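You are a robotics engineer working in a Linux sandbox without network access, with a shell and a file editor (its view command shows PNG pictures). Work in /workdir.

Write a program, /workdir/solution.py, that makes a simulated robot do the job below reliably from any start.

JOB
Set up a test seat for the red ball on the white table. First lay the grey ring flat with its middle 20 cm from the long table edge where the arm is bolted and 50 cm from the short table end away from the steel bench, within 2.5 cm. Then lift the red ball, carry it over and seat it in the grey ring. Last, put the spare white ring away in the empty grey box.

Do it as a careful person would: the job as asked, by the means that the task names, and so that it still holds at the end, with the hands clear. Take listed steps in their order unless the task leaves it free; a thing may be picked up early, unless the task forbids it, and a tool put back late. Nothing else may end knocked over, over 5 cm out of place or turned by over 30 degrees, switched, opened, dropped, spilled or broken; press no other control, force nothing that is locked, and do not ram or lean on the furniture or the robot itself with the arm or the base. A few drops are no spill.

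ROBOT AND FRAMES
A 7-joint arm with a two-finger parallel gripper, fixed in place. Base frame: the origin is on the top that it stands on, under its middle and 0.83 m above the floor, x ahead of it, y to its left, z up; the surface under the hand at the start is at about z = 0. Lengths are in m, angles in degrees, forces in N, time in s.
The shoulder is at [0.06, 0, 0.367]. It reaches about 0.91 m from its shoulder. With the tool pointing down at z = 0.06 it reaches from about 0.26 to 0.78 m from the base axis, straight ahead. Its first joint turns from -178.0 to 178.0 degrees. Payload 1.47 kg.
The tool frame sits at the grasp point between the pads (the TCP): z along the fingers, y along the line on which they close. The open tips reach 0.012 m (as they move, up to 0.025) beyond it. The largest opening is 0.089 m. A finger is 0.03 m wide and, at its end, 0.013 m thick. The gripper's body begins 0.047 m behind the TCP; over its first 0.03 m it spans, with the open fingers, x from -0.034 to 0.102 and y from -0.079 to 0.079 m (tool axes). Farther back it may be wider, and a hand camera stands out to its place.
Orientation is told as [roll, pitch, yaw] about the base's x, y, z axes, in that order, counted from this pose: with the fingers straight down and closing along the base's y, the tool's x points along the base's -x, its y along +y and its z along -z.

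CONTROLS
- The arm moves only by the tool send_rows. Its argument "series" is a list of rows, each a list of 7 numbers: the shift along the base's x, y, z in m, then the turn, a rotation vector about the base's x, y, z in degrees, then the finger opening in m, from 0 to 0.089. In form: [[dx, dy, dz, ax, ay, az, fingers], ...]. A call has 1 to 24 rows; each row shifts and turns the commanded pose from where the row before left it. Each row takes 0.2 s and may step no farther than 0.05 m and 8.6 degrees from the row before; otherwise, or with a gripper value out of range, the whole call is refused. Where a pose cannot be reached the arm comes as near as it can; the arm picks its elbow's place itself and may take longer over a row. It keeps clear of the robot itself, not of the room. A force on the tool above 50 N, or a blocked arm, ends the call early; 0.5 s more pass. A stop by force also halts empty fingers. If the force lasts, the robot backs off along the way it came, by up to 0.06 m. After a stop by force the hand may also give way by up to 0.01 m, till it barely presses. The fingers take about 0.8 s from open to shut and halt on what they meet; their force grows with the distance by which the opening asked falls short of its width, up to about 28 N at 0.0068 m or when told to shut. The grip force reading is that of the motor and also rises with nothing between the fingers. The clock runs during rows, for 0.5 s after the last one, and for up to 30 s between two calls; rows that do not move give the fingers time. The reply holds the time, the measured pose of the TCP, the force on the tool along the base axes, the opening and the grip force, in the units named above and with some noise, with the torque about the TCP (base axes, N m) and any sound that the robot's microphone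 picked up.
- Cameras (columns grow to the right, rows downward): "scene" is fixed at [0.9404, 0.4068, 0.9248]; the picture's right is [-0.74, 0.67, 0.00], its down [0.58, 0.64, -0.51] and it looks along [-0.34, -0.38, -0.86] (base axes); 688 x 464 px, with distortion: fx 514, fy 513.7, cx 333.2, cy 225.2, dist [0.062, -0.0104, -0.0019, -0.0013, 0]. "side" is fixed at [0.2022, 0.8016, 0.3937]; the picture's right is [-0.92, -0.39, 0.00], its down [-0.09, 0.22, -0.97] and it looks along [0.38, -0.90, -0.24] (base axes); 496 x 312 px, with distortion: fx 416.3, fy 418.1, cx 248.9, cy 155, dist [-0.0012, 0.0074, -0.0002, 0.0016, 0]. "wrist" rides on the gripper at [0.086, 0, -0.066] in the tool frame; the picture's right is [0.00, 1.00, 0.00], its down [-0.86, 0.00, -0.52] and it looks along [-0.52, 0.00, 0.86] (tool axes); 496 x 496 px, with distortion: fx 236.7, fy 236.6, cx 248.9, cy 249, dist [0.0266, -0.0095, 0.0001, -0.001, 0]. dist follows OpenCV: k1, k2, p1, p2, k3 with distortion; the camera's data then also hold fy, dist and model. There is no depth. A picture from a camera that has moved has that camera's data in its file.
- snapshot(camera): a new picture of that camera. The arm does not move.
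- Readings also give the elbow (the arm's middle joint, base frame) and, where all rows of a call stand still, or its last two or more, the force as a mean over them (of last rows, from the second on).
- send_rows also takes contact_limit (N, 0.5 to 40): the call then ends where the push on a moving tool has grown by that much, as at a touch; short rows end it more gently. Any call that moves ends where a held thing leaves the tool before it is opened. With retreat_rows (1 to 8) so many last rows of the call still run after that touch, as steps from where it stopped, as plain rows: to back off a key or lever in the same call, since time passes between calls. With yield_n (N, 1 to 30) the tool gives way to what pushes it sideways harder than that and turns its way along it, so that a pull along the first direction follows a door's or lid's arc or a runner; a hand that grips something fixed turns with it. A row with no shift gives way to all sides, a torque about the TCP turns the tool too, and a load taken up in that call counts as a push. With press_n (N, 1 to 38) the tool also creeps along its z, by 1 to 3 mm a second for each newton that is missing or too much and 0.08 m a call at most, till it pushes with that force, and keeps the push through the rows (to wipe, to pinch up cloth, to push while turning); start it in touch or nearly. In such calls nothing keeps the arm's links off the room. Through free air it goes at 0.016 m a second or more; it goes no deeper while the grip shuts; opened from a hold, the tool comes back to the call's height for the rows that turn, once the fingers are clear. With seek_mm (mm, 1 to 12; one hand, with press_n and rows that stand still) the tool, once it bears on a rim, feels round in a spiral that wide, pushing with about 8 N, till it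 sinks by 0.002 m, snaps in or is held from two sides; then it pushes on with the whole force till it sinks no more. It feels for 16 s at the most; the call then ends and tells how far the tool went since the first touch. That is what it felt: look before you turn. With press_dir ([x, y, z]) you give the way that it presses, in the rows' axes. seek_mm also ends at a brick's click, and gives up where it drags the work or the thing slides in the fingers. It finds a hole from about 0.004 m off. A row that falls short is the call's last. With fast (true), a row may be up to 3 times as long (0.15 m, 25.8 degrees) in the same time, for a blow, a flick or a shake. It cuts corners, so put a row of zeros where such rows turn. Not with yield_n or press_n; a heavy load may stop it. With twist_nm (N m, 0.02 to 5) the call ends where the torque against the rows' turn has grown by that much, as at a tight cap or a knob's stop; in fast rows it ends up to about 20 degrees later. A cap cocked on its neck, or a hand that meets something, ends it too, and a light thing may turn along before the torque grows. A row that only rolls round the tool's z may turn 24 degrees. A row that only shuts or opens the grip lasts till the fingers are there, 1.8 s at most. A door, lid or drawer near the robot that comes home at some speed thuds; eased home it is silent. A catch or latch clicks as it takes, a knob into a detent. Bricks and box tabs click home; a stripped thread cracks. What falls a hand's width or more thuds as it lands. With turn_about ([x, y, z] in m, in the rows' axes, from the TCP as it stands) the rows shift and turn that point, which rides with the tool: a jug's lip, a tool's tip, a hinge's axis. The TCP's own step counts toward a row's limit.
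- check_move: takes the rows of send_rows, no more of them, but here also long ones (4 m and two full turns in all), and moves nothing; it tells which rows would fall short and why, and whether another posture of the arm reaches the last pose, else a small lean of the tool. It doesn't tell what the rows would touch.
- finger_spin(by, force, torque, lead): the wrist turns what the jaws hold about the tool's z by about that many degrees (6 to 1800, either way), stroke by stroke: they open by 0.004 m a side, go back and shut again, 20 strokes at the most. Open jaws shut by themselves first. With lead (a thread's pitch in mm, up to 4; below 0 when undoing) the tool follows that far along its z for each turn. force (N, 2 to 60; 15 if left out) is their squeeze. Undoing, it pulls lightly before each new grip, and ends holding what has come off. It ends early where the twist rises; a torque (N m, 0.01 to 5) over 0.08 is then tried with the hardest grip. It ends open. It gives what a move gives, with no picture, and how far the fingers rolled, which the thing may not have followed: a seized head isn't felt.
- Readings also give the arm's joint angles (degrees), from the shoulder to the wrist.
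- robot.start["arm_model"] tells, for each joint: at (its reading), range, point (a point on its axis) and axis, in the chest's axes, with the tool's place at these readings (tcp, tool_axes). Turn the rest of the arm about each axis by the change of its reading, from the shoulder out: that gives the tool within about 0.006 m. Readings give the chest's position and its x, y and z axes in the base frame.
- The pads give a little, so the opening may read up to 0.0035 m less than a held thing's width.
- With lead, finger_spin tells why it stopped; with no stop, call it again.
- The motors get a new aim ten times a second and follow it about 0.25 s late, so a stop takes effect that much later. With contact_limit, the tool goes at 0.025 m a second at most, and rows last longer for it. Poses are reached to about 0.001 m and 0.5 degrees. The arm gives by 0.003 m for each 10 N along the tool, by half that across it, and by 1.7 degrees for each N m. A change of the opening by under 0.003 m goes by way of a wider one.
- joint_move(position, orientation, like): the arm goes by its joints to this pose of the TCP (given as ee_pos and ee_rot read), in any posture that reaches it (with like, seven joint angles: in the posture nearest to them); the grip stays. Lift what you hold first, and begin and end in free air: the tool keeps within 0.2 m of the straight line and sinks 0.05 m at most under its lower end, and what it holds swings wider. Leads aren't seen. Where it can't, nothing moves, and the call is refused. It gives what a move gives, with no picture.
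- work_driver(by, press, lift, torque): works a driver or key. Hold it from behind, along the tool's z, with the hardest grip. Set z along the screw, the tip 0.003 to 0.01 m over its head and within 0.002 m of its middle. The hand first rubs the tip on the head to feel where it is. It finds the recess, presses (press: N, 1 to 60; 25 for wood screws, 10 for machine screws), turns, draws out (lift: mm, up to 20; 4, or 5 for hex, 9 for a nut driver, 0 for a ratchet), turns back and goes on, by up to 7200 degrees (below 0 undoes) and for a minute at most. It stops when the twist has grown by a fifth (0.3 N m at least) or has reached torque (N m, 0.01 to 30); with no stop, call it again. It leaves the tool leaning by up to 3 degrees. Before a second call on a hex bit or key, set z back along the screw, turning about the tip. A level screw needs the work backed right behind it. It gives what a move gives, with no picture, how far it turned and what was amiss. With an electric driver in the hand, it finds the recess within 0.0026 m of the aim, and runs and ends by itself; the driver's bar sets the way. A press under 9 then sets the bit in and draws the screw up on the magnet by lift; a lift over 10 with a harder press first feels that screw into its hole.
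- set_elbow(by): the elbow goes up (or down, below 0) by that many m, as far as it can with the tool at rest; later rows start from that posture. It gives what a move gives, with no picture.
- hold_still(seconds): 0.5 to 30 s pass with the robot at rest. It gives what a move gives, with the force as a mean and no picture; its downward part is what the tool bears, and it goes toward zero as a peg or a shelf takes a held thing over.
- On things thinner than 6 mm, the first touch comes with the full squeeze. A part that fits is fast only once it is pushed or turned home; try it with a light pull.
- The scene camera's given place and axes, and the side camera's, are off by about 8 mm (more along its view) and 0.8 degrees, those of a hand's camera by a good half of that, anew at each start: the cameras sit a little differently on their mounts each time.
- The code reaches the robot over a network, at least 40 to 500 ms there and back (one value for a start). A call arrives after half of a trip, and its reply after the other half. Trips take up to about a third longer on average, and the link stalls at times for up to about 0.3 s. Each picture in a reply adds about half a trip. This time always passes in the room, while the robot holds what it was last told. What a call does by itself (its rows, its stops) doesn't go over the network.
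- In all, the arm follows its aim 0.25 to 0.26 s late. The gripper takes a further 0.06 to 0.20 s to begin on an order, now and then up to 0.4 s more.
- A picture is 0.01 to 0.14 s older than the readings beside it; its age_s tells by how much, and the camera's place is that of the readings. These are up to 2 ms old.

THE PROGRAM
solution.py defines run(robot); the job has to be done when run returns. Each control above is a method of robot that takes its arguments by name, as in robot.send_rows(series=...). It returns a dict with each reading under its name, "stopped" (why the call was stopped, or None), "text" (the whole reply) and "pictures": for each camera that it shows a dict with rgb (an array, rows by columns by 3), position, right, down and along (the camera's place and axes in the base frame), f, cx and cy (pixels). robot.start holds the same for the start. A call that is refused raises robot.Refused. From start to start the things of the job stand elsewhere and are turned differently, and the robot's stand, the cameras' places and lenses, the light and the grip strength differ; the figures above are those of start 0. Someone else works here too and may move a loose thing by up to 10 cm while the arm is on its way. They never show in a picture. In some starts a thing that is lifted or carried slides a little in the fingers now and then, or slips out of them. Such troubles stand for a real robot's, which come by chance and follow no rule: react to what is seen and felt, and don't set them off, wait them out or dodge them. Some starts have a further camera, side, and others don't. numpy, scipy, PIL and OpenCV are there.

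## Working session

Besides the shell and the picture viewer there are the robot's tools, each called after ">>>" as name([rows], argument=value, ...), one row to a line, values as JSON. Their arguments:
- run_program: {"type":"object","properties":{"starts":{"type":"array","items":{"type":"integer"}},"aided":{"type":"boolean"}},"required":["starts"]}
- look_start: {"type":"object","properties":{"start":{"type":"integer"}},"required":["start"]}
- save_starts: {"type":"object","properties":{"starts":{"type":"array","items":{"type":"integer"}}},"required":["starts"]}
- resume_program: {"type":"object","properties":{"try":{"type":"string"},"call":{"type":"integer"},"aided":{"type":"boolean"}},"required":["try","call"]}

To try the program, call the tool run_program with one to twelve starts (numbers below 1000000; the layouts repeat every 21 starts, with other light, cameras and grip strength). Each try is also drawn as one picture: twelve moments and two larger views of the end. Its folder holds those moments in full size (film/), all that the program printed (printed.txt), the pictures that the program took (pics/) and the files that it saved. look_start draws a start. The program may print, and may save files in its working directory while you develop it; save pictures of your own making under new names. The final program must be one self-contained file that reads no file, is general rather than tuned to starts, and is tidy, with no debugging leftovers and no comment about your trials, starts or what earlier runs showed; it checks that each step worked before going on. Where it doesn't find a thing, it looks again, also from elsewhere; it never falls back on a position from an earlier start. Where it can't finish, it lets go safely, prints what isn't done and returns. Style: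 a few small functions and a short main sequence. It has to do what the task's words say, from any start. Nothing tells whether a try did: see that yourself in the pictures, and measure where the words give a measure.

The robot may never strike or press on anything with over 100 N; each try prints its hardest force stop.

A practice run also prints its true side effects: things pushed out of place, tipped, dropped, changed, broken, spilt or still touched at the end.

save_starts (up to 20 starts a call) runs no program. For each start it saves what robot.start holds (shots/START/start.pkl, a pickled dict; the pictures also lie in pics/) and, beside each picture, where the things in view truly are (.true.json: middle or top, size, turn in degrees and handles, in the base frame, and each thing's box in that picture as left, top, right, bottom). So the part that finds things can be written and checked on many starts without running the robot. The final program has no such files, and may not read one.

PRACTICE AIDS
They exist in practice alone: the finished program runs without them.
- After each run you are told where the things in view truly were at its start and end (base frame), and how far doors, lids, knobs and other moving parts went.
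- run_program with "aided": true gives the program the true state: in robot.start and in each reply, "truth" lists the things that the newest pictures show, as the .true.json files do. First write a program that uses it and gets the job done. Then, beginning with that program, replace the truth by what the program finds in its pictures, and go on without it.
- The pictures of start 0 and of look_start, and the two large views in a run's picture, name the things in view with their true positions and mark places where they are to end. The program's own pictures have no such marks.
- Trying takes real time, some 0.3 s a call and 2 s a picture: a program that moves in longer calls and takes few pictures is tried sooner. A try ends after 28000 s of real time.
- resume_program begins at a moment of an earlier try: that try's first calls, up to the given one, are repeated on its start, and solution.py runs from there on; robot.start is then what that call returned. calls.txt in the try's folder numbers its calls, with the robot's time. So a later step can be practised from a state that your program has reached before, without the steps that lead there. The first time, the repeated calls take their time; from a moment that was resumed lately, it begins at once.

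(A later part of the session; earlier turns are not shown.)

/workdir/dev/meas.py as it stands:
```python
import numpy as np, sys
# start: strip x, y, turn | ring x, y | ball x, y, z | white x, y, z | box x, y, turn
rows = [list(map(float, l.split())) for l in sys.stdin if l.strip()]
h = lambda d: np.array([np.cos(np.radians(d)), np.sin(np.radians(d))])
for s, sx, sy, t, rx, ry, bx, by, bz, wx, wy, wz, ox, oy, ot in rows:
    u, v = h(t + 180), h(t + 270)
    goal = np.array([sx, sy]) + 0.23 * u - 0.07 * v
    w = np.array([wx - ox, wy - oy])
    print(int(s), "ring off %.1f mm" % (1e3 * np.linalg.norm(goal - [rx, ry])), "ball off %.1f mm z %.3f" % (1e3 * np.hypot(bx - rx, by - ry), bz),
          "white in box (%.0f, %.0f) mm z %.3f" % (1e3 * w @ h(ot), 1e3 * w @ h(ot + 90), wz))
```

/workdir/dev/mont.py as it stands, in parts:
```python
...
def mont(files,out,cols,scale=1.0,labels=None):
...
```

>>> run_program(starts=[85,86,87,88,89,90,91,92,93,94,95,96])

```text
start 85: the program ran to its end; ended at 182 s after 94 calls; force stops 0; side effects: none; picture: runs/022_start85/film.png
truly, at the start (base frame, m): ball seat middle [0.715, 0.066, 0.004], turned 77.0 degrees; front strip of the white table top [0.27, 0.03, 0.0], turned -180.0 degrees; test ball middle [0.272, -0.031, 0.019], turned 68.0 degrees; grey ball seat top [0.715, 0.066, 0.005], turned 77.0 degrees; ball seat middle [0.586, 0.136, 0.004], turned 25.0 degrees; spare box top [0.889, -0.163, 0.004], turned -83.0 degrees; test ball middle [0.28, -0.18, 0.023], turned -180.0 degrees; hose fitting middle [0.44, -0.21, 0.016], turned -157.0 degrees; test ball middle [0.22, -0.18, 0.023], turned -180.0 degrees; hose fitting middle [0.5, -0.21, 0.016], turned -180.0 degrees; hose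 fitting middle [0.44, -0.25, 0.016], turned -111.0 degrees
truly, at the end (base frame, m): ball seat middle [0.5, -0.038, 0.004], turned 62.0 degrees; front strip of the white table top [0.27, 0.03, 0.0], turned -180.0 degrees; test ball middle [0.5, -0.038, 0.024], turned 71.0 degrees; grey ball seat top [0.5, -0.038, 0.005], turned 62.0 degrees; ball seat middle [0.87, -0.173, 0.008], turned 1.0 degrees; spare box top [0.889, -0.163, 0.004], turned -83.0 degrees; test ball middle [0.28, -0.18, 0.023], turned -180.0 degrees; hose fitting middle [0.44, -0.21, 0.016], turned -157.0 degrees; test ball middle [0.22, -0.18, 0.023], turned -180.0 degrees; hose fitting middle [0.5, -0.21, 0.016], turned -180.0 degrees; hose fitting middle [0.44, -0.25, 0.016], turned -111.0 degrees; hose fitting middle [0.5, -0.25, 0.016], turned -134.0 degrees; parts box middle [0.47, -0.27, 0.03], turned 179.0 degrees; test ball middle [0.16, -0.18, 0.023], turned -180.0 degrees; ball tray middle [0.22, -0.21, 0.005], turned -180.0 degrees; hose fitting middle [0.44, -0.29, 0.016], turned -65.0 degrees
All three steps are done and checked.

start 86: the program ran to its end; ended at 184 s after 81 calls; force stops 0; side effects: none; picture: runs/022_start86/film.png
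truly, at the start (base frame, m): ball seat middle [0.355, 0.443, 0.004], turned -144.0 degrees; front strip of the white table top [0.205, 0.248, 0.0], turned -135.0 degrees; test ball middle [0.168, 0.221, 0.019], turned -15.0 degrees; grey ball seat top [0.355, 0.443, 0.005], turned -144.0 degrees; ball seat middle [0.435, 0.455, 0.004], turned 134.0 degrees; spare box top [0.547, 0.587, 0.004], turned -132.0 degrees
truly, at the end (base frame, m): ball seat middle [0.411, 0.361, 0.004], turned -147.0 degrees; front strip of the white table top [0.205, 0.248, 0.0], turned -135.0 degrees; test ball middle [0.411, 0.361, 0.024], turned 11.0 degrees; grey ball seat top [0.411, 0.361, 0.005], turned -147.0 degrees; ball seat middle [0.54, 0.58, 0.008], turned 133.0 degrees; spare box top [0.547, 0.587, 0.004], turned -132.0 degrees; test ball middle [0.361, 0.106, 0.023], turned -135.0 degrees; test ball middle [0.318, 0.064, 0.023], turned -135.0 degrees; hose fitting middle [0.495, 0.198, 0.016], turned -112.0 degrees; test ball middle [0.276, 0.021, 0.023], turned -135.0 degrees; ball tray middle [0.339, 0.042, 0.005], turned -135.0 degrees; hose fitting middle [0.537, 0.241, 0.016], turned -135.0 degrees; hose fitting middle [0.523, 0.17, 0.016], turned -66.0 degrees; parts box middle [0.559, 0.177, 0.03], turned -136.0 degrees; hose fitting middle [0.566, 0.212, 0.016], turned -89.0 degrees; hose fitting middle [0.552, 0.142, 0.016], turned -20.0 degrees
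Looking again, because the grey ring slipped out of the fingers.
All three steps are done and checked.

start 87: the program ran to its end; ended at 236 s after 109 calls; force stops 0; side effects: none; picture: runs/022_start87/film.png
truly, at the start (base frame, m): ball seat middle [0.375, -0.394, 0.004], turned 71.0 degrees; front strip of the white table top [0.177, -0.205, 0.0], turned 135.0 degrees; test ball middle [0.137, -0.27, 0.019], turned -67.0 degrees; grey ball seat top [0.375, -0.394, 0.005], turned 71.0 degrees; ball seat middle [0.096, -0.199, 0.004], turned 43.0 degrees; spare box top [0.486, -0.66, 0.004], turned -43.0 degrees; cross screwdriver middle [-0.148, -0.502, 0.015], turned 141.0 degrees; test ball middle [0.035, -0.361, 0.023], turned 135.0 degrees; test ball middle [-0.007, -0.318, 0.023], turned 135.0 degrees; ball tray middle [-0.028, -0.339, 0.005], turned 135.0 degrees; test ball middle [-0.049, -0.276, 0.023], turned 135.0 degrees; hose fitting middle [0.042, -0.58, 0.016], turned -64.0 degrees; hose fitting middle [0.071, -0.552, 0.016], turned -110.0 degrees; hose fitting middle [0.099, -0.523, 0.016], turned -156.0 degrees; parts box middle [0.106, -0.559, 0.03], turned 134.0 degrees; hose fitting middle [0.127, -0.495, 0.016], turned 158.0 degrees
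truly, at the end (base frame, m): ball seat middle [0.288, -0.417, 0.004], turned 63.0 degrees; front strip of the white table top [0.177, -0.205, 0.0], turned 135.0 degrees; test ball middle [0.288, -0.417, 0.024], turned -55.0 degrees; grey ball seat top [0.288, -0.417, 0.005], turned 63.0 degrees; ball seat middle [0.492, -0.68, 0.008], turned 78.0 degrees; spare box top [0.487, -0.661, 0.004], turned -43.0 degrees; test ball middle [0.035, -0.361, 0.023], turned 135.0 degrees; hose fitting middle [0.127, -0.495, 0.016], turned 158.0 degrees; hose fitting middle [0.17, -0.537, 0.016], turned 135.0 degrees; test ball middle [-0.007, -0.318, 0.023], turned 135.0 degrees; hose fitting middle [0.099, -0.523, 0.016], turned -156.0 degrees; hose fitting middle [0.141, -0.566, 0.016], turned -179.0 degrees; parts box middle [0.106, -0.559, 0.03], turned 134.0 degrees; test ball middle [-0.049, -0.276, 0.023], turned 135.0 degrees; ball tray middle [-0.028, -0.339, 0.005], turned 135.0 degrees; hose fitting middle [0.071, -0.552, 0.016], turned -110.0 degrees
Looking again, because the fingers did not close on the white ring.
All three steps are done and checked.

start 88: the program ran to its end; ended at 318 s after 179 calls; force stops 0; side effects: none; picture: runs/022_start88/film.png
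truly, at the start (base frame, m): ball seat middle [0.332, 0.376, 0.004], turned 157.0 degrees; front strip of the white table top [0.24, 0.212, 0.0], turned -135.0 degrees; test ball middle [0.25, 0.087, 0.019], turned 66.0 degrees; grey ball seat top [0.332, 0.376, 0.005], turned 157.0 degrees; ball seat middle [0.153, 0.259, 0.004], turned -30.0 degrees; spare box top [0.66, 0.55, 0.004], turned 136.0 degrees; test ball middle [0.396, 0.071, 0.023], turned -135.0 degrees; test ball middle [0.354, 0.028, 0.023], turned -135.0 degrees; hose fitting middle [0.53, 0.163, 0.016], turned -112.0 degrees; hose fitting middle [0.559, 0.134, 0.016], turned -66.0 degrees; hose fitting middle [0.587, 0.106, 0.016], turned -20.0 degrees; ball tray middle [0.375, 0.007, 0.005], turned -135.0 degrees; parts box middle [0.594, 0.142, 0.03], turned -136.0 degrees; test ball middle [0.311, -0.014, 0.023], turned -135.0 degrees; hose fitting middle [0.615, 0.078, 0.016], turned 26.0 degrees; hose fitting middle [0.573, 0.205, 0.016], turned -135.0 degrees
truly, at the end (base frame, m): ball seat middle [0.451, 0.328, 0.004], turned 143.0 degrees; front strip of the white table top [0.24, 0.212, 0.0], turned -135.0 degrees; test ball middle [0.451, 0.328, 0.024], turned 96.0 degrees; grey ball seat top [0.451, 0.328, 0.005], turned 143.0 degrees; ball seat middle [0.617, 0.509, 0.008], turned -153.0 degrees; spare box top [0.66, 0.55, 0.004], turned 136.0 degrees; test ball middle [0.396, 0.071, 0.023], turned -135.0 degrees; test ball middle [0.354, 0.028, 0.023], turned -135.0 degrees; hose fitting middle [0.53, 0.163, 0.016], turned -112.0 degrees; test ball middle [0.311, -0.014, 0.023], turned -135.0 degrees; ball tray middle [0.375, 0.007, 0.005], turned -135.0 degrees; hose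 fitting middle [0.573, 0.205, 0.016], turned -135.0 degrees; hose fitting middle [0.559, 0.134, 0.016], turned -66.0 degrees; parts box middle [0.594, 0.142, 0.03], turned -136.0 degrees; hose fitting middle [0.601, 0.177, 0.016], turned -89.0 degrees; hose fitting middle [0.587, 0.106, 0.016], turned -20.0 degrees
Looking again, because the fingers did not close on the white ring.
Looking again, because there is no clear way for the hand with the white ring.
Looking again, because the white ring slipped out of the fingers.
Looking again, because the white ring slipped out of the fingers.
All three steps are done and checked.

start 89: the program ran to its end; ended at 196 s after 104 calls; force stops 0; side effects: none; picture: runs/022_start89/film.png
truly, at the start (base frame, m): ball seat middle [0.334, 0.289, 0.004], turned 143.0 degrees; front strip of the white table top [0.24, 0.212, 0.0], turned -135.0 degrees; test ball middle [0.226, 0.277, 0.019], turned 171.0 degrees; grey ball seat top [0.334, 0.289, 0.005], turned 143.0 degrees; ball seat middle [0.467, 0.253, 0.004], turned 149.0 degrees; spare box top [0.632, 0.501, 0.004], turned -126.0 degrees; test ball middle [0.396, 0.071, 0.023], turned -135.0 degrees; test ball middle [0.354, 0.028, 0.023], turned -135.0 degrees; hose fitting middle [0.53, 0.163, 0.016], turned -112.0 degrees; hose fitting middle [0.559, 0.134, 0.016], turned -66.0 degrees; hose fitting middle [0.587, 0.106, 0.016], turned -20.0 degrees; ball tray middle [0.375, 0.007, 0.005], turned -135.0 degrees; parts box middle [0.594, 0.142, 0.03], turned -136.0 degrees; test ball middle [0.311, -0.014, 0.023], turned -135.0 degrees; hose fitting middle [0.615, 0.078, 0.016], turned 26.0 degrees; hose fitting middle [0.573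, 0.205, 0.016], turned -135.0 degrees
truly, at the end (base frame, m): ball seat middle [0.451, 0.326, 0.004], turned -180.0 degrees; front strip of the white table top [0.24, 0.212, 0.0], turned -135.0 degrees; test ball middle [0.451, 0.326, 0.024], turned -179.0 degrees; grey ball seat top [0.451, 0.326, 0.005], turned -180.0 degrees; ball seat middle [0.625, 0.493, 0.008], turned 114.0 degrees; spare box top [0.632, 0.501, 0.004], turned -126.0 degrees; test ball middle [0.396, 0.071, 0.023], turned -135.0 degrees; test ball middle [0.354, 0.028, 0.023], turned -135.0 degrees; hose fitting middle [0.53, 0.163, 0.016], turned -112.0 degrees; test ball middle [0.311, -0.014, 0.023], turned -135.0 degrees; ball tray middle [0.375, 0.007, 0.005], turned -135.0 degrees; hose fitting middle [0.573, 0.205, 0.016], turned -135.0 degrees; hose fitting middle [0.559, 0.134, 0.016], turned -66.0 degrees; parts box middle [0.594, 0.142, 0.03], turned -136.0 degrees; hose fitting middle [0.601, 0.177, 0.016], turned -89.0 degrees; hose fitting middle [0.587, 0.106, 0.016], turned -20.0 degrees
Looking again, because the white ring slipped out of the fingers.
All three steps are done and checked.

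start 90: the program ran to its end; ended at 178 s after 89 calls; force stops 0; side effects: none; picture: runs/022_start90/film.png
truly, at the start (base frame, m): ball seat middle [0.561, 0.609, 0.004], turned -94.0 degrees; front strip of the white table top [0.205, 0.177, 0.0], turned -135.0 degrees; test ball middle [0.206, 0.326, 0.019], turned 137.0 degrees; grey ball seat top [0.561, 0.609, 0.005], turned -94.0 degrees; ball seat middle [0.356, 0.143, 0.004], turned 177.0 degrees; spare box top [0.727, 0.488, 0.004], turned 119.0 degrees; hose fitting middle [0.537, 0.17, 0.016], turned -135.0 degrees; hose fitting middle [0.495, 0.127, 0.016], turned -112.0 degrees; hose fitting middle [0.566, 0.142, 0.016], turned -89.0 degrees; hose fitting middle [0.523, 0.099, 0.016], turned -66.0 degrees; slot nut middle [0.615, 0.248, 0.008], turned -112.0 degrees; parts box middle [0.559, 0.106, 0.03], turned -136.0 degrees; hose fitting middle [0.594, 0.113, 0.016], turned -43.0 degrees; slot nut middle [0.643, 0.219, 0.008], turned -66.0 degrees; hose fitting middle [0.552, 0.071, 0.016], turned -20.0 degrees; slot nut middle [0.658, 0.29, 0.008], turned -135.0 degrees
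truly, at the end (base frame, m): ball seat middle [0.413, 0.29, 0.004], turned -105.0 degrees; front strip of the white table top [0.205, 0.177, 0.0], turned -135.0 degrees; test ball middle [0.413, 0.29, 0.024], turned 111.0 degrees; grey ball seat top [0.413, 0.29, 0.005], turned -105.0 degrees; ball seat middle [0.69, 0.469, 0.008], turned 172.0 degrees; spare box top [0.727, 0.488, 0.004], turned 119.0 degrees; test ball middle [0.361, 0.035, 0.023], turned -135.0 degrees; hose fitting middle [0.495, 0.127, 0.016], turned -112.0 degrees; hose fitting middle [0.537, 0.17, 0.016], turned -135.0 degrees; test ball middle [0.318, -0.007, 0.023], turned -135.0 degrees; hose fitting middle [0.523, 0.099, 0.016], turned -66.0 degrees; hose fitting middle [0.566, 0.142, 0.016], turned -89.0 degrees; parts box middle [0.559, 0.106, 0.03], turned -136.0 degrees; ball tray middle [0.339, -0.028, 0.005], turned -135.0 degrees; test ball middle [0.276, -0.049, 0.023], turned -135.0 degrees; hose fitting middle [0.552, 0.071, 0.016], turned -20.0 degrees
All three steps are done and checked.

start 91: the program ran to its end; ended at 187 s after 90 calls; force stops 0; side effects: none; picture: runs/022_start91/film.png
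truly, at the start (base frame, m): ball seat middle [0.707, 0.062, 0.004], turned 63.0 degrees; front strip of the white table top [0.22, -0.02, 0.0], turned 180.0 degrees; test ball middle [0.358, 0.068, 0.019], turned -169.0 degrees; grey ball seat top [0.707, 0.062, 0.005], turned 63.0 degrees; ball seat middle [0.269, 0.018, 0.004], turned 150.0 degrees; spare box top [0.879, -0.178, 0.004], turned 164.0 degrees
truly, at the end (base frame, m): ball seat middle [0.448, -0.087, 0.004], turned 43.0 degrees; front strip of the white table top [0.22, -0.02, 0.0], turned 180.0 degrees; test ball middle [0.448, -0.087, 0.024], turned 165.0 degrees; grey ball seat top [0.448, -0.087, 0.005], turned 43.0 degrees; ball seat middle [0.877, -0.198, 0.008], turned 116.0 degrees; spare box top [0.879, -0.178, 0.004], turned 164.0 degrees; hose fitting middle [0.39, -0.26, 0.016], turned -157.0 degrees; hose fitting middle [0.45, -0.26, 0.016], turned 180.0 degrees; test ball middle [0.23, -0.23, 0.023], turned 180.0 degrees; hose fitting middle [0.39, -0.3, 0.016], turned -111.0 degrees; hose fitting middle [0.45, -0.3, 0.016], turned -134.0 degrees; parts box middle [0.42, -0.32, 0.03], turned 179.0 degrees; test ball middle [0.17, -0.23, 0.023], turned 180.0 degrees; slot nut middle [0.56, -0.26, 0.008], turned -157.0 degrees; hose fitting middle [0.39, -0.34, 0.016], turned -65.0 degrees; hose fitting middle [0.45, -0.34, 0.016], turned -88.0 degrees
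All three steps are done and checked.

start 92: the program ran to its end; ended at 250 s after 107 calls; force stops 0; side effects: none; picture: runs/022_start92/film.png
truly, at the start (base frame, m): ball seat middle [0.531, -0.46, 0.004], turned 123.0 degrees; front strip of the white table top [0.212, -0.17, 0.0], turned 135.0 degrees; test ball middle [0.137, -0.181, 0.019], turned -115.0 degrees; grey ball seat top [0.531, -0.46, 0.005], turned 123.0 degrees; ball seat middle [0.204, -0.04, 0.004], turned -90.0 degrees; spare box top [0.524, -0.702, 0.004], turned 12.0 degrees
truly, at the end (base frame, m): ball seat middle [0.328, -0.377, 0.004], turned 111.0 degrees; front strip of the white table top [0.212, -0.17, 0.0], turned 135.0 degrees; test ball middle [0.328, -0.377, 0.024], turned -104.0 degrees; grey ball seat top [0.328, -0.377, 0.005], turned 111.0 degrees; ball seat middle [0.527, -0.662, 0.008], turned -102.0 degrees; spare box top [0.524, -0.702, 0.004], turned 12.0 degrees; test ball middle [0.071, -0.325, 0.023], turned 135.0 degrees; hose fitting middle [0.163, -0.46, 0.016], turned 158.0 degrees; hose fitting middle [0.205, -0.502, 0.016], turned 135.0 degrees; test ball middle [0.028, -0.283, 0.023], turned 135.0 degrees; hose fitting middle [0.134, -0.488, 0.016], turned -156.0 degrees; hose fitting middle [0.177, -0.53, 0.016], turned -179.0 degrees; parts box middle [0.141, -0.523, 0.03], turned 134.0 degrees; test ball middle [-0.014, -0.24, 0.023], turned 135.0 degrees; ball tray middle [0.007, -0.304, 0.005], turned 135.0 degrees; hose fitting middle [0.106, -0.516, 0.016], turned -110.0 degrees
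Looking again, because the white ring slipped out of the fingers.
All three steps are done and checked.

start 93: the program ran to its end; ended at 180 s after 92 calls; force stops 0; side effects: none; picture: runs/022_start93/film.png
truly, at the start (base frame, m): ball seat middle [0.26, -0.429, 0.004], turned -13.0 degrees; front strip of the white table top [0.212, -0.24, 0.0], turned 135.0 degrees; test ball middle [0.239, -0.181, 0.019], turned 156.0 degrees; grey ball seat top [0.26, -0.429, 0.005], turned -13.0 degrees; ball seat middle [0.221, -0.092, 0.004], turned -23.0 degrees; spare box top [0.52, -0.731, 0.004], turned 161.0 degrees; test ball middle [0.071, -0.396, 0.023], turned 135.0 degrees; hose fitting middle [0.163, -0.53, 0.016], turned 158.0 degrees; hose fitting middle [0.134, -0.559, 0.016], turned -156.0 degrees; test ball middle [0.028, -0.354, 0.023], turned 135.0 degrees; hose fitting middle [0.106, -0.587, 0.016], turned -110.0 degrees; parts box middle [0.141, -0.594, 0.03], turned 134.0 degrees; hose fitting middle [0.205, -0.573, 0.016], turned 135.0 degrees; ball tray middle [0.007, -0.375, 0.005], turned 135.0 degrees; hose fitting middle [0.078, -0.615, 0.016], turned -64.0 degrees; hose fitting middle [0.177, -0.601, 0.016], turned -179.0 degrees
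truly, at the end (base frame, m): ball seat middle [0.327, -0.452, 0.004], turned 8.0 degrees; front strip of the white table top [0.212, -0.24, 0.0], turned 135.0 degrees; test ball middle [0.327, -0.452, 0.024], turned 142.0 degrees; grey ball seat top [0.327, -0.452, 0.005], turned 8.0 degrees; ball seat middle [0.559, -0.74, 0.008], turned -77.0 degrees; spare box top [0.52, -0.731, 0.004], turned 161.0 degrees; test ball middle [0.071, -0.396, 0.023], turned 135.0 degrees; test ball middle [0.028, -0.354, 0.023], turned 135.0 degrees; hose fitting middle [0.163, -0.53, 0.016], turned 158.0 degrees; test ball middle [-0.014, -0.311, 0.023], turned 135.0 degrees; ball tray middle [0.007, -0.375, 0.005], turned 135.0 degrees; hose fitting middle [0.205, -0.573, 0.016], turned 135.0 degrees; hose fitting middle [0.134, -0.559, 0.016], turned -156.0 degrees; parts box middle [0.141, -0.594, 0.03], turned 134.0 degrees; hose fitting middle [0.177, -0.601, 0.016], turned -179.0 degrees; hose fitting middle [0.106, -0.587, 0.016], turned -110.0 degrees
All three steps are done and checked.

start 94: the program ran to its end; ended at 182 s after 90 calls; force stops 0; side effects: none; picture: runs/022_start94/film.png
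truly, at the start (base frame, m): ball seat middle [0.649, -0.498, 0.004], turned 119.0 degrees; front strip of the white table top [0.212, -0.17, 0.0], turned 135.0 degrees; test ball middle [0.242, -0.12, 0.019], turned 174.0 degrees; grey ball seat top [0.649, -0.498, 0.005], turned 119.0 degrees; ball seat middle [0.231, -0.367, 0.004], turned 63.0 degrees; spare box top [0.57, -0.642, 0.004], turned -21.0 degrees; test ball middle [0.071, -0.325, 0.023], turned 135.0 degrees; test ball middle [0.028, -0.283, 0.023], turned 135.0 degrees; hose fitting middle [0.163, -0.46, 0.016], turned 158.0 degrees; hose fitting middle [0.205, -0.502, 0.016], turned 135.0 degrees; hose fitting middle [0.134, -0.488, 0.016], turned -156.0 degrees; ball tray middle [0.007, -0.304, 0.005], turned 135.0 degrees; test ball middle [-0.014, -0.24, 0.023], turned 135.0 degrees; parts box middle [0.141, -0.523, 0.03], turned 134.0 degrees; hose fitting middle [0.177, -0.53, 0.016], turned -179.0 degrees; hose fitting middle [0.106, -0.516, 0.016], turned -110.0 degrees
truly, at the end (base frame, m): ball seat middle [0.325, -0.381, 0.004], turned 139.0 degrees; front strip of the white table top [0.212, -0.17, 0.0], turned 135.0 degrees; test ball middle [0.325, -0.381, 0.024], turned 153.0 degrees; grey ball seat top [0.325, -0.381, 0.005], turned 139.0 degrees; ball seat middle [0.595, -0.641, 0.008], turned -11.0 degrees; spare box top [0.57, -0.642, 0.004], turned -21.0 degrees; test ball middle [0.071, -0.325, 0.023], turned 135.0 degrees; hose fitting middle [0.163, -0.46, 0.016], turned 158.0 degrees; hose fitting middle [0.205, -0.502, 0.016], turned 135.0 degrees; test ball middle [0.028, -0.283, 0.023], turned 135.0 degrees; hose fitting middle [0.134, -0.488, 0.016], turned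 -156.0 degrees; hose fitting middle [0.177, -0.53, 0.016], turned -179.0 degrees; parts box middle [0.141, -0.523, 0.03], turned 134.0 degrees; test ball middle [-0.014, -0.24, 0.023], turned 135.0 degrees; ball tray middle [0.007, -0.304, 0.005], turned 135.0 degrees; hose fitting middle [0.106, -0.516, 0.016], turned -110.0 degrees
All three steps are done and checked.

start 95: the program ran to its end; ended at 213 s after 103 calls; force stops 0; side effects: none; picture: runs/022_start95/film.png
truly, at the start (base frame, m): ball seat middle [0.381, -0.435, 0.004], turned -39.0 degrees; front strip of the white table top [0.212, -0.17, 0.0], turned 135.0 degrees; test ball middle [0.253, -0.164, 0.019], turned 79.0 degrees; grey ball seat top [0.381, -0.435, 0.005], turned -39.0 degrees; ball seat middle [0.484, -0.385, 0.004], turned 80.0 degrees; spare box top [0.537, -0.681, 0.004], turned -93.0 degrees
truly, at the end (base frame, m): ball seat middle [0.328, -0.378, 0.004], turned -168.0 degrees; front strip of the white table top [0.212, -0.17, 0.0], turned 135.0 degrees; test ball middle [0.328, -0.378, 0.024], turned 34.0 degrees; grey ball seat top [0.328, -0.378, 0.005], turned -168.0 degrees; ball seat middle [0.528, -0.681, 0.008], turned 49.0 degrees; spare box top [0.537, -0.681, 0.004], turned -93.0 degrees; test ball middle [0.071, -0.325, 0.023], turned 135.0 degrees; hose fitting middle [0.163, -0.46, 0.016], turned 158.0 degrees; test ball middle [0.028, -0.283, 0.023], turned 135.0 degrees; hose fitting middle [0.205, -0.502, 0.016], turned 135.0 degrees; hose fitting middle [0.134, -0.488, 0.016], turned -156.0 degrees; hose fitting middle [0.177, -0.53, 0.016], turned -179.0 degrees; parts box middle [0.141, -0.523, 0.03], turned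 134.0 degrees; test ball middle [-0.014, -0.24, 0.023], turned 135.0 degrees; ball tray middle [0.007, -0.304, 0.005], turned 135.0 degrees; hose fitting middle [0.106, -0.516, 0.016], turned -110.0 degrees
Looking again, because stopped in row 4: the force on the tool changed by as much as was asked; the commanded pose now lies on the row's line, as far along as the tool got.
All three steps are done and checked.

start 96: the program ran to its end; ended at 172 s after 87 calls; force stops 0; side effects: none; picture: runs/022_start96/film.png
truly, at the start (base frame, m): ball seat middle [0.735, 0.117, 0.004], turned 18.0 degrees; front strip of the white table top [0.27, 0.03, 0.0], turned 180.0 degrees; test ball middle [0.452, 0.054, 0.019], turned -79.0 degrees; grey ball seat top [0.735, 0.117, 0.005], turned 18.0 degrees; ball seat middle [0.293, 0.127, 0.004], turned -104.0 degrees; spare box top [0.883, -0.045, 0.004], turned -78.0 degrees; hose fitting middle [0.44, -0.21, 0.016], turned -157.0 degrees; hose fitting middle [0.5, -0.21, 0.016], turned 180.0 degrees; hose fitting middle [0.44, -0.25, 0.016], turned -111.0 degrees; hose fitting middle [0.5, -0.25, 0.016], turned -134.0 degrees; parts box middle [0.47, -0.27, 0.03], turned 179.0 degrees; test ball middle [0.28, -0.18, 0.023], turned 180.0 degrees; hose fitting middle [0.44, -0.29, 0.016], turned -65.0 degrees; hose fitting middle [0.5, -0.29, 0.016], turned -88.0 degrees; slot nut middle [0.61, -0.21, 0.008], turned -157.0 degrees; hose fitting middle [0.44, -0.33, 0.016], turned -19.0 degrees
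truly, at the end (base frame, m): ball seat middle [0.5, -0.042, 0.004], turned 4.0 degrees; front strip of the white table top [0.27, 0.03, 0.0], turned 180.0 degrees; test ball middle [0.5, -0.042, 0.024], turned -92.0 degrees; grey ball seat top [0.5, -0.042, 0.005], turned 4.0 degrees; ball seat middle [0.864, -0.062, 0.008], turned -139.0 degrees; test ball middle [0.28, -0.18, 0.023], turned 180.0 degrees; hose fitting middle [0.44, -0.21, 0.016], turned -157.0 degrees; hose fitting middle [0.5, -0.21, 0.016], turned 180.0 degrees; test ball middle [0.22, -0.18, 0.023], turned 180.0 degrees; hose fitting middle [0.44, -0.25, 0.016], turned -111.0 degrees; hose fitting middle [0.5, -0.25, 0.016], turned -134.0 degrees; parts box middle [0.47, -0.27, 0.03], turned 179.0 degrees; ball tray middle [0.22, -0.21, 0.005], turned 180.0 degrees; test ball middle [0.16, -0.18, 0.023], turned 180.0 degrees; hose fitting middle [0.44, -0.29, 0.016], turned -65.0 degrees; hose fitting middle [0.5, -0.29, 0.016], turned -88.0 degrees
All three steps are done and checked.
```

```bash
cd /workdir && python3 dev/meas.py <<'EOF'
85 .27 .03 180 .5 -.038 .5 -.038 .024 .87 -.173 .008 .889 -.163 -83
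86 .205 .248 -135 .411 .361 .411 .361 .024 .54 .58 .008 .547 .587 -132
87 .177 -.205 135 .288 -.417 .288 -.417 .024 .492 -.68 .008 .487 -.661 -43
88 .24 .212 -135 .451 .328 .451 .328 .024 .617 .509 .008 .66 .55 136
89 .24 .212 -135 .451 .326 .451 .326 .024 .625 .493 .008 .632 .501 -126
90 .205 .177 -135 .413 .29 .413 .29 .024 .69 .469 .008 .727 .488 119
91 .22 -.02 180 .448 -.087 .448 -.087 .024 .877 -.198 .008 .879 -.178 164
92 .212 -.17 135 .328 -.377 .328 -.377 .024 .527 -.662 .008 .524 -.702 12
93 .212 -.24 135 .327 -.452 .327 -.452 .024 .559 -.74 .008 .52 -.731 161
94 .212 -.17 135 .325 -.381 .325 -.381 .024 .595 -.641 .008 .57 -.642 -21
95 .212 -.17 135 .328 -.378 .328 -.378 .024 .528 -.681 .008 .537 -.681 -93
96 .27 .03 180 .5 -.042 .5 -.042 .024 .864 -.062 .008 .883 -.045 -78
EOF
ls runs/022_start88; sed -n 60,180p runs/022_start88/calls.txt | cut -c1-170; ls runs/022_start88/pics | grep png | tr '\n' ' '
```

```text
85 ring off 2.0 mm ball off 0.0 mm z 0.024 white in box (8, -20) mm z 0.008
86 ring off 6.1 mm ball off 0.0 mm z 0.024 white in box (10, -1) mm z 0.008
87 ring off 2.1 mm ball off 0.0 mm z 0.024 white in box (17, -10) mm z 0.008
88 ring off 3.1 mm ball off 0.0 mm z 0.024 white in box (2, 59) mm z 0.008
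89 ring off 1.4 mm ball off 0.0 mm z 0.024 white in box (11, -1) mm z 0.008
90 ring off 4.1 mm ball off 0.0 mm z 0.024 white in box (1, 42) mm z 0.008
91 ring off 3.6 mm ball off 0.0 mm z 0.024 white in box (-4, 20) mm z 0.008
92 ring off 5.9 mm ball off 0.0 mm z 0.024 white in box (11, 39) mm z 0.008
93 ring off 1.9 mm ball off 0.0 mm z 0.024 white in box (-40, -4) mm z 0.008
94 ring off 1.1 mm ball off 0.0 mm z 0.024 white in box (23, 10) mm z 0.008
95 ring off 5.0 mm ball off 0.0 mm z 0.024 white in box (0, -9) mm z 0.008
96 ring off 2.0 mm ball off 0.0 mm z 0.024 white in box (13, -22) mm z 0.008
calls.txt
film
film.png
pics
printed.txt
solution.py
60 119.4 s send_rows
61 119.6 s snapshot
62 126.5 s send_rows
63 126.7 s snapshot
64 128.9 s send_rows
65 129.5 s check_move
66 132.4 s send_rows
67 132.5 s snapshot
68 135.4 s send_rows
69 135.5 s snapshot
70 138.4 s send_rows
71 139.9 s send_rows
72 141.5 s send_rows
73 143.6 s send_rows
74 144.9 s send_rows
75 149.6 s send_rows
76 149.7 s snapshot
77 156.8 s send_rows
78 157.0 s snapshot
79 159.2 s send_rows
80 160.2 s check_move
81 163.8 s send_rows
82 167.6 s send_rows
83 167.8 s snapshot
84 172.0 s send_rows
85 172.2 s snapshot
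86 176.4 s send_rows
87 176.5 s snapshot
88 183.9 s send_rows
89 185.7 s send_rows
90 188.7 s send_rows
91 192.4 s send_rows
92 196.1 s send_rows
93 198.3 s send_rows
94 198.5 s snapshot
95 203.9 s check_move
96 204.0 s check_move
97 204.2 s check_move
98 204.3 s check_move
99 204.5 s check_move
100 204.7 s check_move
101 204.9 s check_move
102 205.0 s check_move
103 205.2 s check_move
104 205.3 s check_move
105 205.5 s check_move
106 205.7 s check_move
107 205.8 s check_move
108 206.0 s check_move
109 206.2 s check_move
110 206.3 s check_move
111 206.5 s check_move
112 206.7 s check_move
113 206.8 s check_move
114 207.0 s check_move
115 207.2 s check_move
116 207.4 s check_move
117 207.5 s check_move
118 207.7 s check_move
119 207.9 s check_move
120 208.0 s check_move
121 208.2 s check_move
122 208.4 s check_move
123 208.5 s check_move
124 208.7 s check_move
125 209.4 s check_move
126 209.5 s check_move
127 209.7 s check_move
128 212.1 s send_rows
129 213.8 s send_rows
130 216.6 s send_rows
131 220.9 s joint_move
132 221.0 s snapshot
133 227.7 s send_rows
134 227.8 s snapshot
135 229.9 s send_rows
136 230.8 s check_move
137 233.8 s send_rows
138 234.0 s snapshot
139 236.9 s send_rows
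140 237.1 s snapshot
141 239.9 s send_rows
142 241.6 s send_rows
143 243.7 s send_rows
144 245.9 s send_rows
145 248.2 s send_rows
146 248.4 s snapshot
147 253.6 s check_move
148 254.4 s send_rows
149 256.1 s send_rows
150 258.6 s send_rows
151 258.7 s snapshot
152 265.2 s send_rows
153 265.4 s snapshot
154 267.4 s send_rows
155 268.6 s check_move
156 272.3 s send_rows
157 272.4 s snapshot
158 275.2 s send_rows
159 275.4 s snapshot
160 278.1 s send_rows
161 278.3 s snapshot
162 282.9 s send_rows
163 284.2 s send_rows
164 286.2 s send_rows
165 287.5 s send_rows
166 290.0 s send_rows
167 290.2 s snapshot
168 295.5 s check_move
169 297.8 s send_rows
170 301.1 s send_rows
171 302.8 s send_rows
172 303.9 s send_rows
173 305.9 s send_rows
174 306.1 s snapshot
175 307.8 s send_rows
176 310.3 s send_rows
177 310.4 s snapshot
178 317.4 s send_rows
179 317.5 s snapshot
000_scene.png 000_side.png 000_wrist.png 002_wrist.png 005_wrist.png 007_wrist.png 010_wrist.png 012_wrist.png 016_wrist.png 019_wrist.png 022_wrist.png 027_wrist.png 029_wrist.png 037_wrist.png 043_wrist.png 047_wrist.png 050_wrist.png 055_wrist.png 057_wrist.png 065_wrist.png 067_wrist.png 073_wrist.png 077_wrist.png 080_wrist.png 084_wrist.png 087_wrist.png 095_wrist.png 098_wrist.png 104_wrist.png 106_wrist.png 108_wrist.png 117_wrist.png 157_wrist.png 159_wrist.png 164_wrist.png 166_wrist.png 173_wrist.png 179_wrist.png 181_wrist.png 186_wrist.png 188_wrist.png 190_wrist.png 197_wrist.png 205_wrist.png 208_wrist.png 210_wrist.png 
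```

View /workdir/runs/022_start88/film.png

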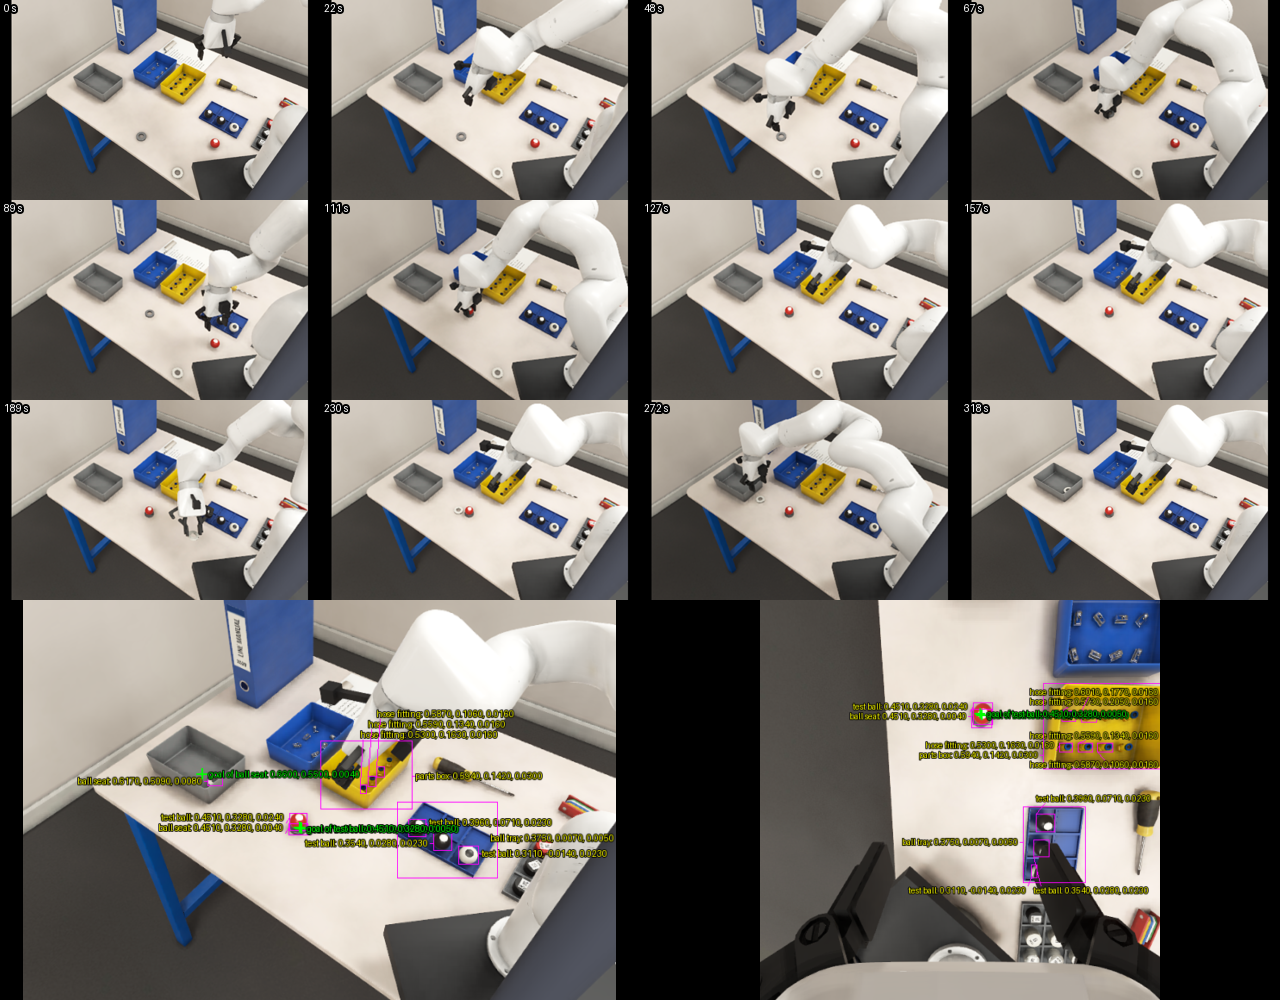

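```bash
cd /workdir && cat dev/mont.py; ls runs/022_start87/pics | grep png | tr '\n' ' '; echo; ls runs/022_start95/pics | grep png | tr '\n' ' '; echo; cat runs/022_start88/pics/087_wrist.json; python3 - <<'EOF'
import sys; sys.path.insert(0,'dev')
from mont import mont
n=[77,80,84,87,95,98,104,106,108,117,157,159,164,166,173,179]
mont([f'runs/022_start88/pics/{i:03d}_wrist.png' for i in n],'dev/m88.png',4,0.75,[str(i) for i in n])
EOF
```

```text
import sys,cv2,numpy as np
def mont(files,out,cols,scale=1.0,labels=None):
    ims=[cv2.imread(f) if isinstance(f,str) else f for f in files]
    h=max(i.shape[0] for i in ims);w=max(i.shape[1] for i in ims)
    rows=(len(ims)+cols-1)//cols
    M=np.zeros((rows*h,cols*w,3),np.uint8)
    for k,i in enumerate(ims):
        i=i.copy()
        lab=labels[k] if labels else (files[k][-28:] if isinstance(files[k],str) else str(k))
        cv2.putText(i,str(lab),(4,16),0,0.5,(0,255,0),1)
        M[k//cols*h:k//cols*h+i.shape[0],k%cols*w:k%cols*w+i.shape[1]]=i
    if scale!=1: M=cv2.resize(M,None,fx=scale,fy=scale,interpolation=cv2.INTER_AREA if scale<1 else cv2.INTER_CUBIC)
    cv2.imwrite(out,M)
if __name__=='__main__':
    mont(sys.argv[4:],sys.argv[1],int(sys.argv[2]),float(sys.argv[3]))
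000_scene.png 000_side.png 000_wrist.png 002_wrist.png 007_wrist.png 010_wrist.png 014_wrist.png 019_wrist.png 023_wrist.png 026_wrist.png 031_wrist.png 033_wrist.png 041_wrist.png 047_wrist.png 051_wrist.png 054_wrist.png 059_wrist.png 061_wrist.png 069_wrist.png 071_wrist.png 077_wrist.png 082_wrist.png 085_wrist.png 089_wrist.png 092_wrist.png 101_wrist.png 104_wrist.png 108_wrist.png 111_wrist.png 119_wrist.png 128_wrist.png 132_wrist.png 135_wrist.png 
000_scene.png 000_side.png 000_wrist.png 002_wrist.png 006_wrist.png 009_wrist.png 013_wrist.png 018_wrist.png 021_wrist.png 024_wrist.png 029_wrist.png 031_wrist.png 038_wrist.png 041_wrist.png 046_wrist.png 048_wrist.png 057_wrist.png 063_wrist.png 068_wrist.png 071_wrist.png 075_wrist.png 078_wrist.png 085_wrist.png 087_wrist.png 093_wrist.png 097_wrist.png 099_wrist.png 104_wrist.png 106_wrist.png 114_wrist.png 122_wrist.png 126_wrist.png 128_wrist.png 
{"position": [0.1862, 0.3638, 0.1131], "right": [0.9452, -0.3266, -0.003], "down": [-0.2223, -0.6501, 0.7266], "along": [-0.2393, -0.686, -0.6871], "f": 236.7, "cx": 248.9, "cy": 249.0, "fy": 236.6, "dist": [0.0266, -0.0095, 0.0001, -0.001, 0], "model": "radial", "age_s": 0.016}
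```

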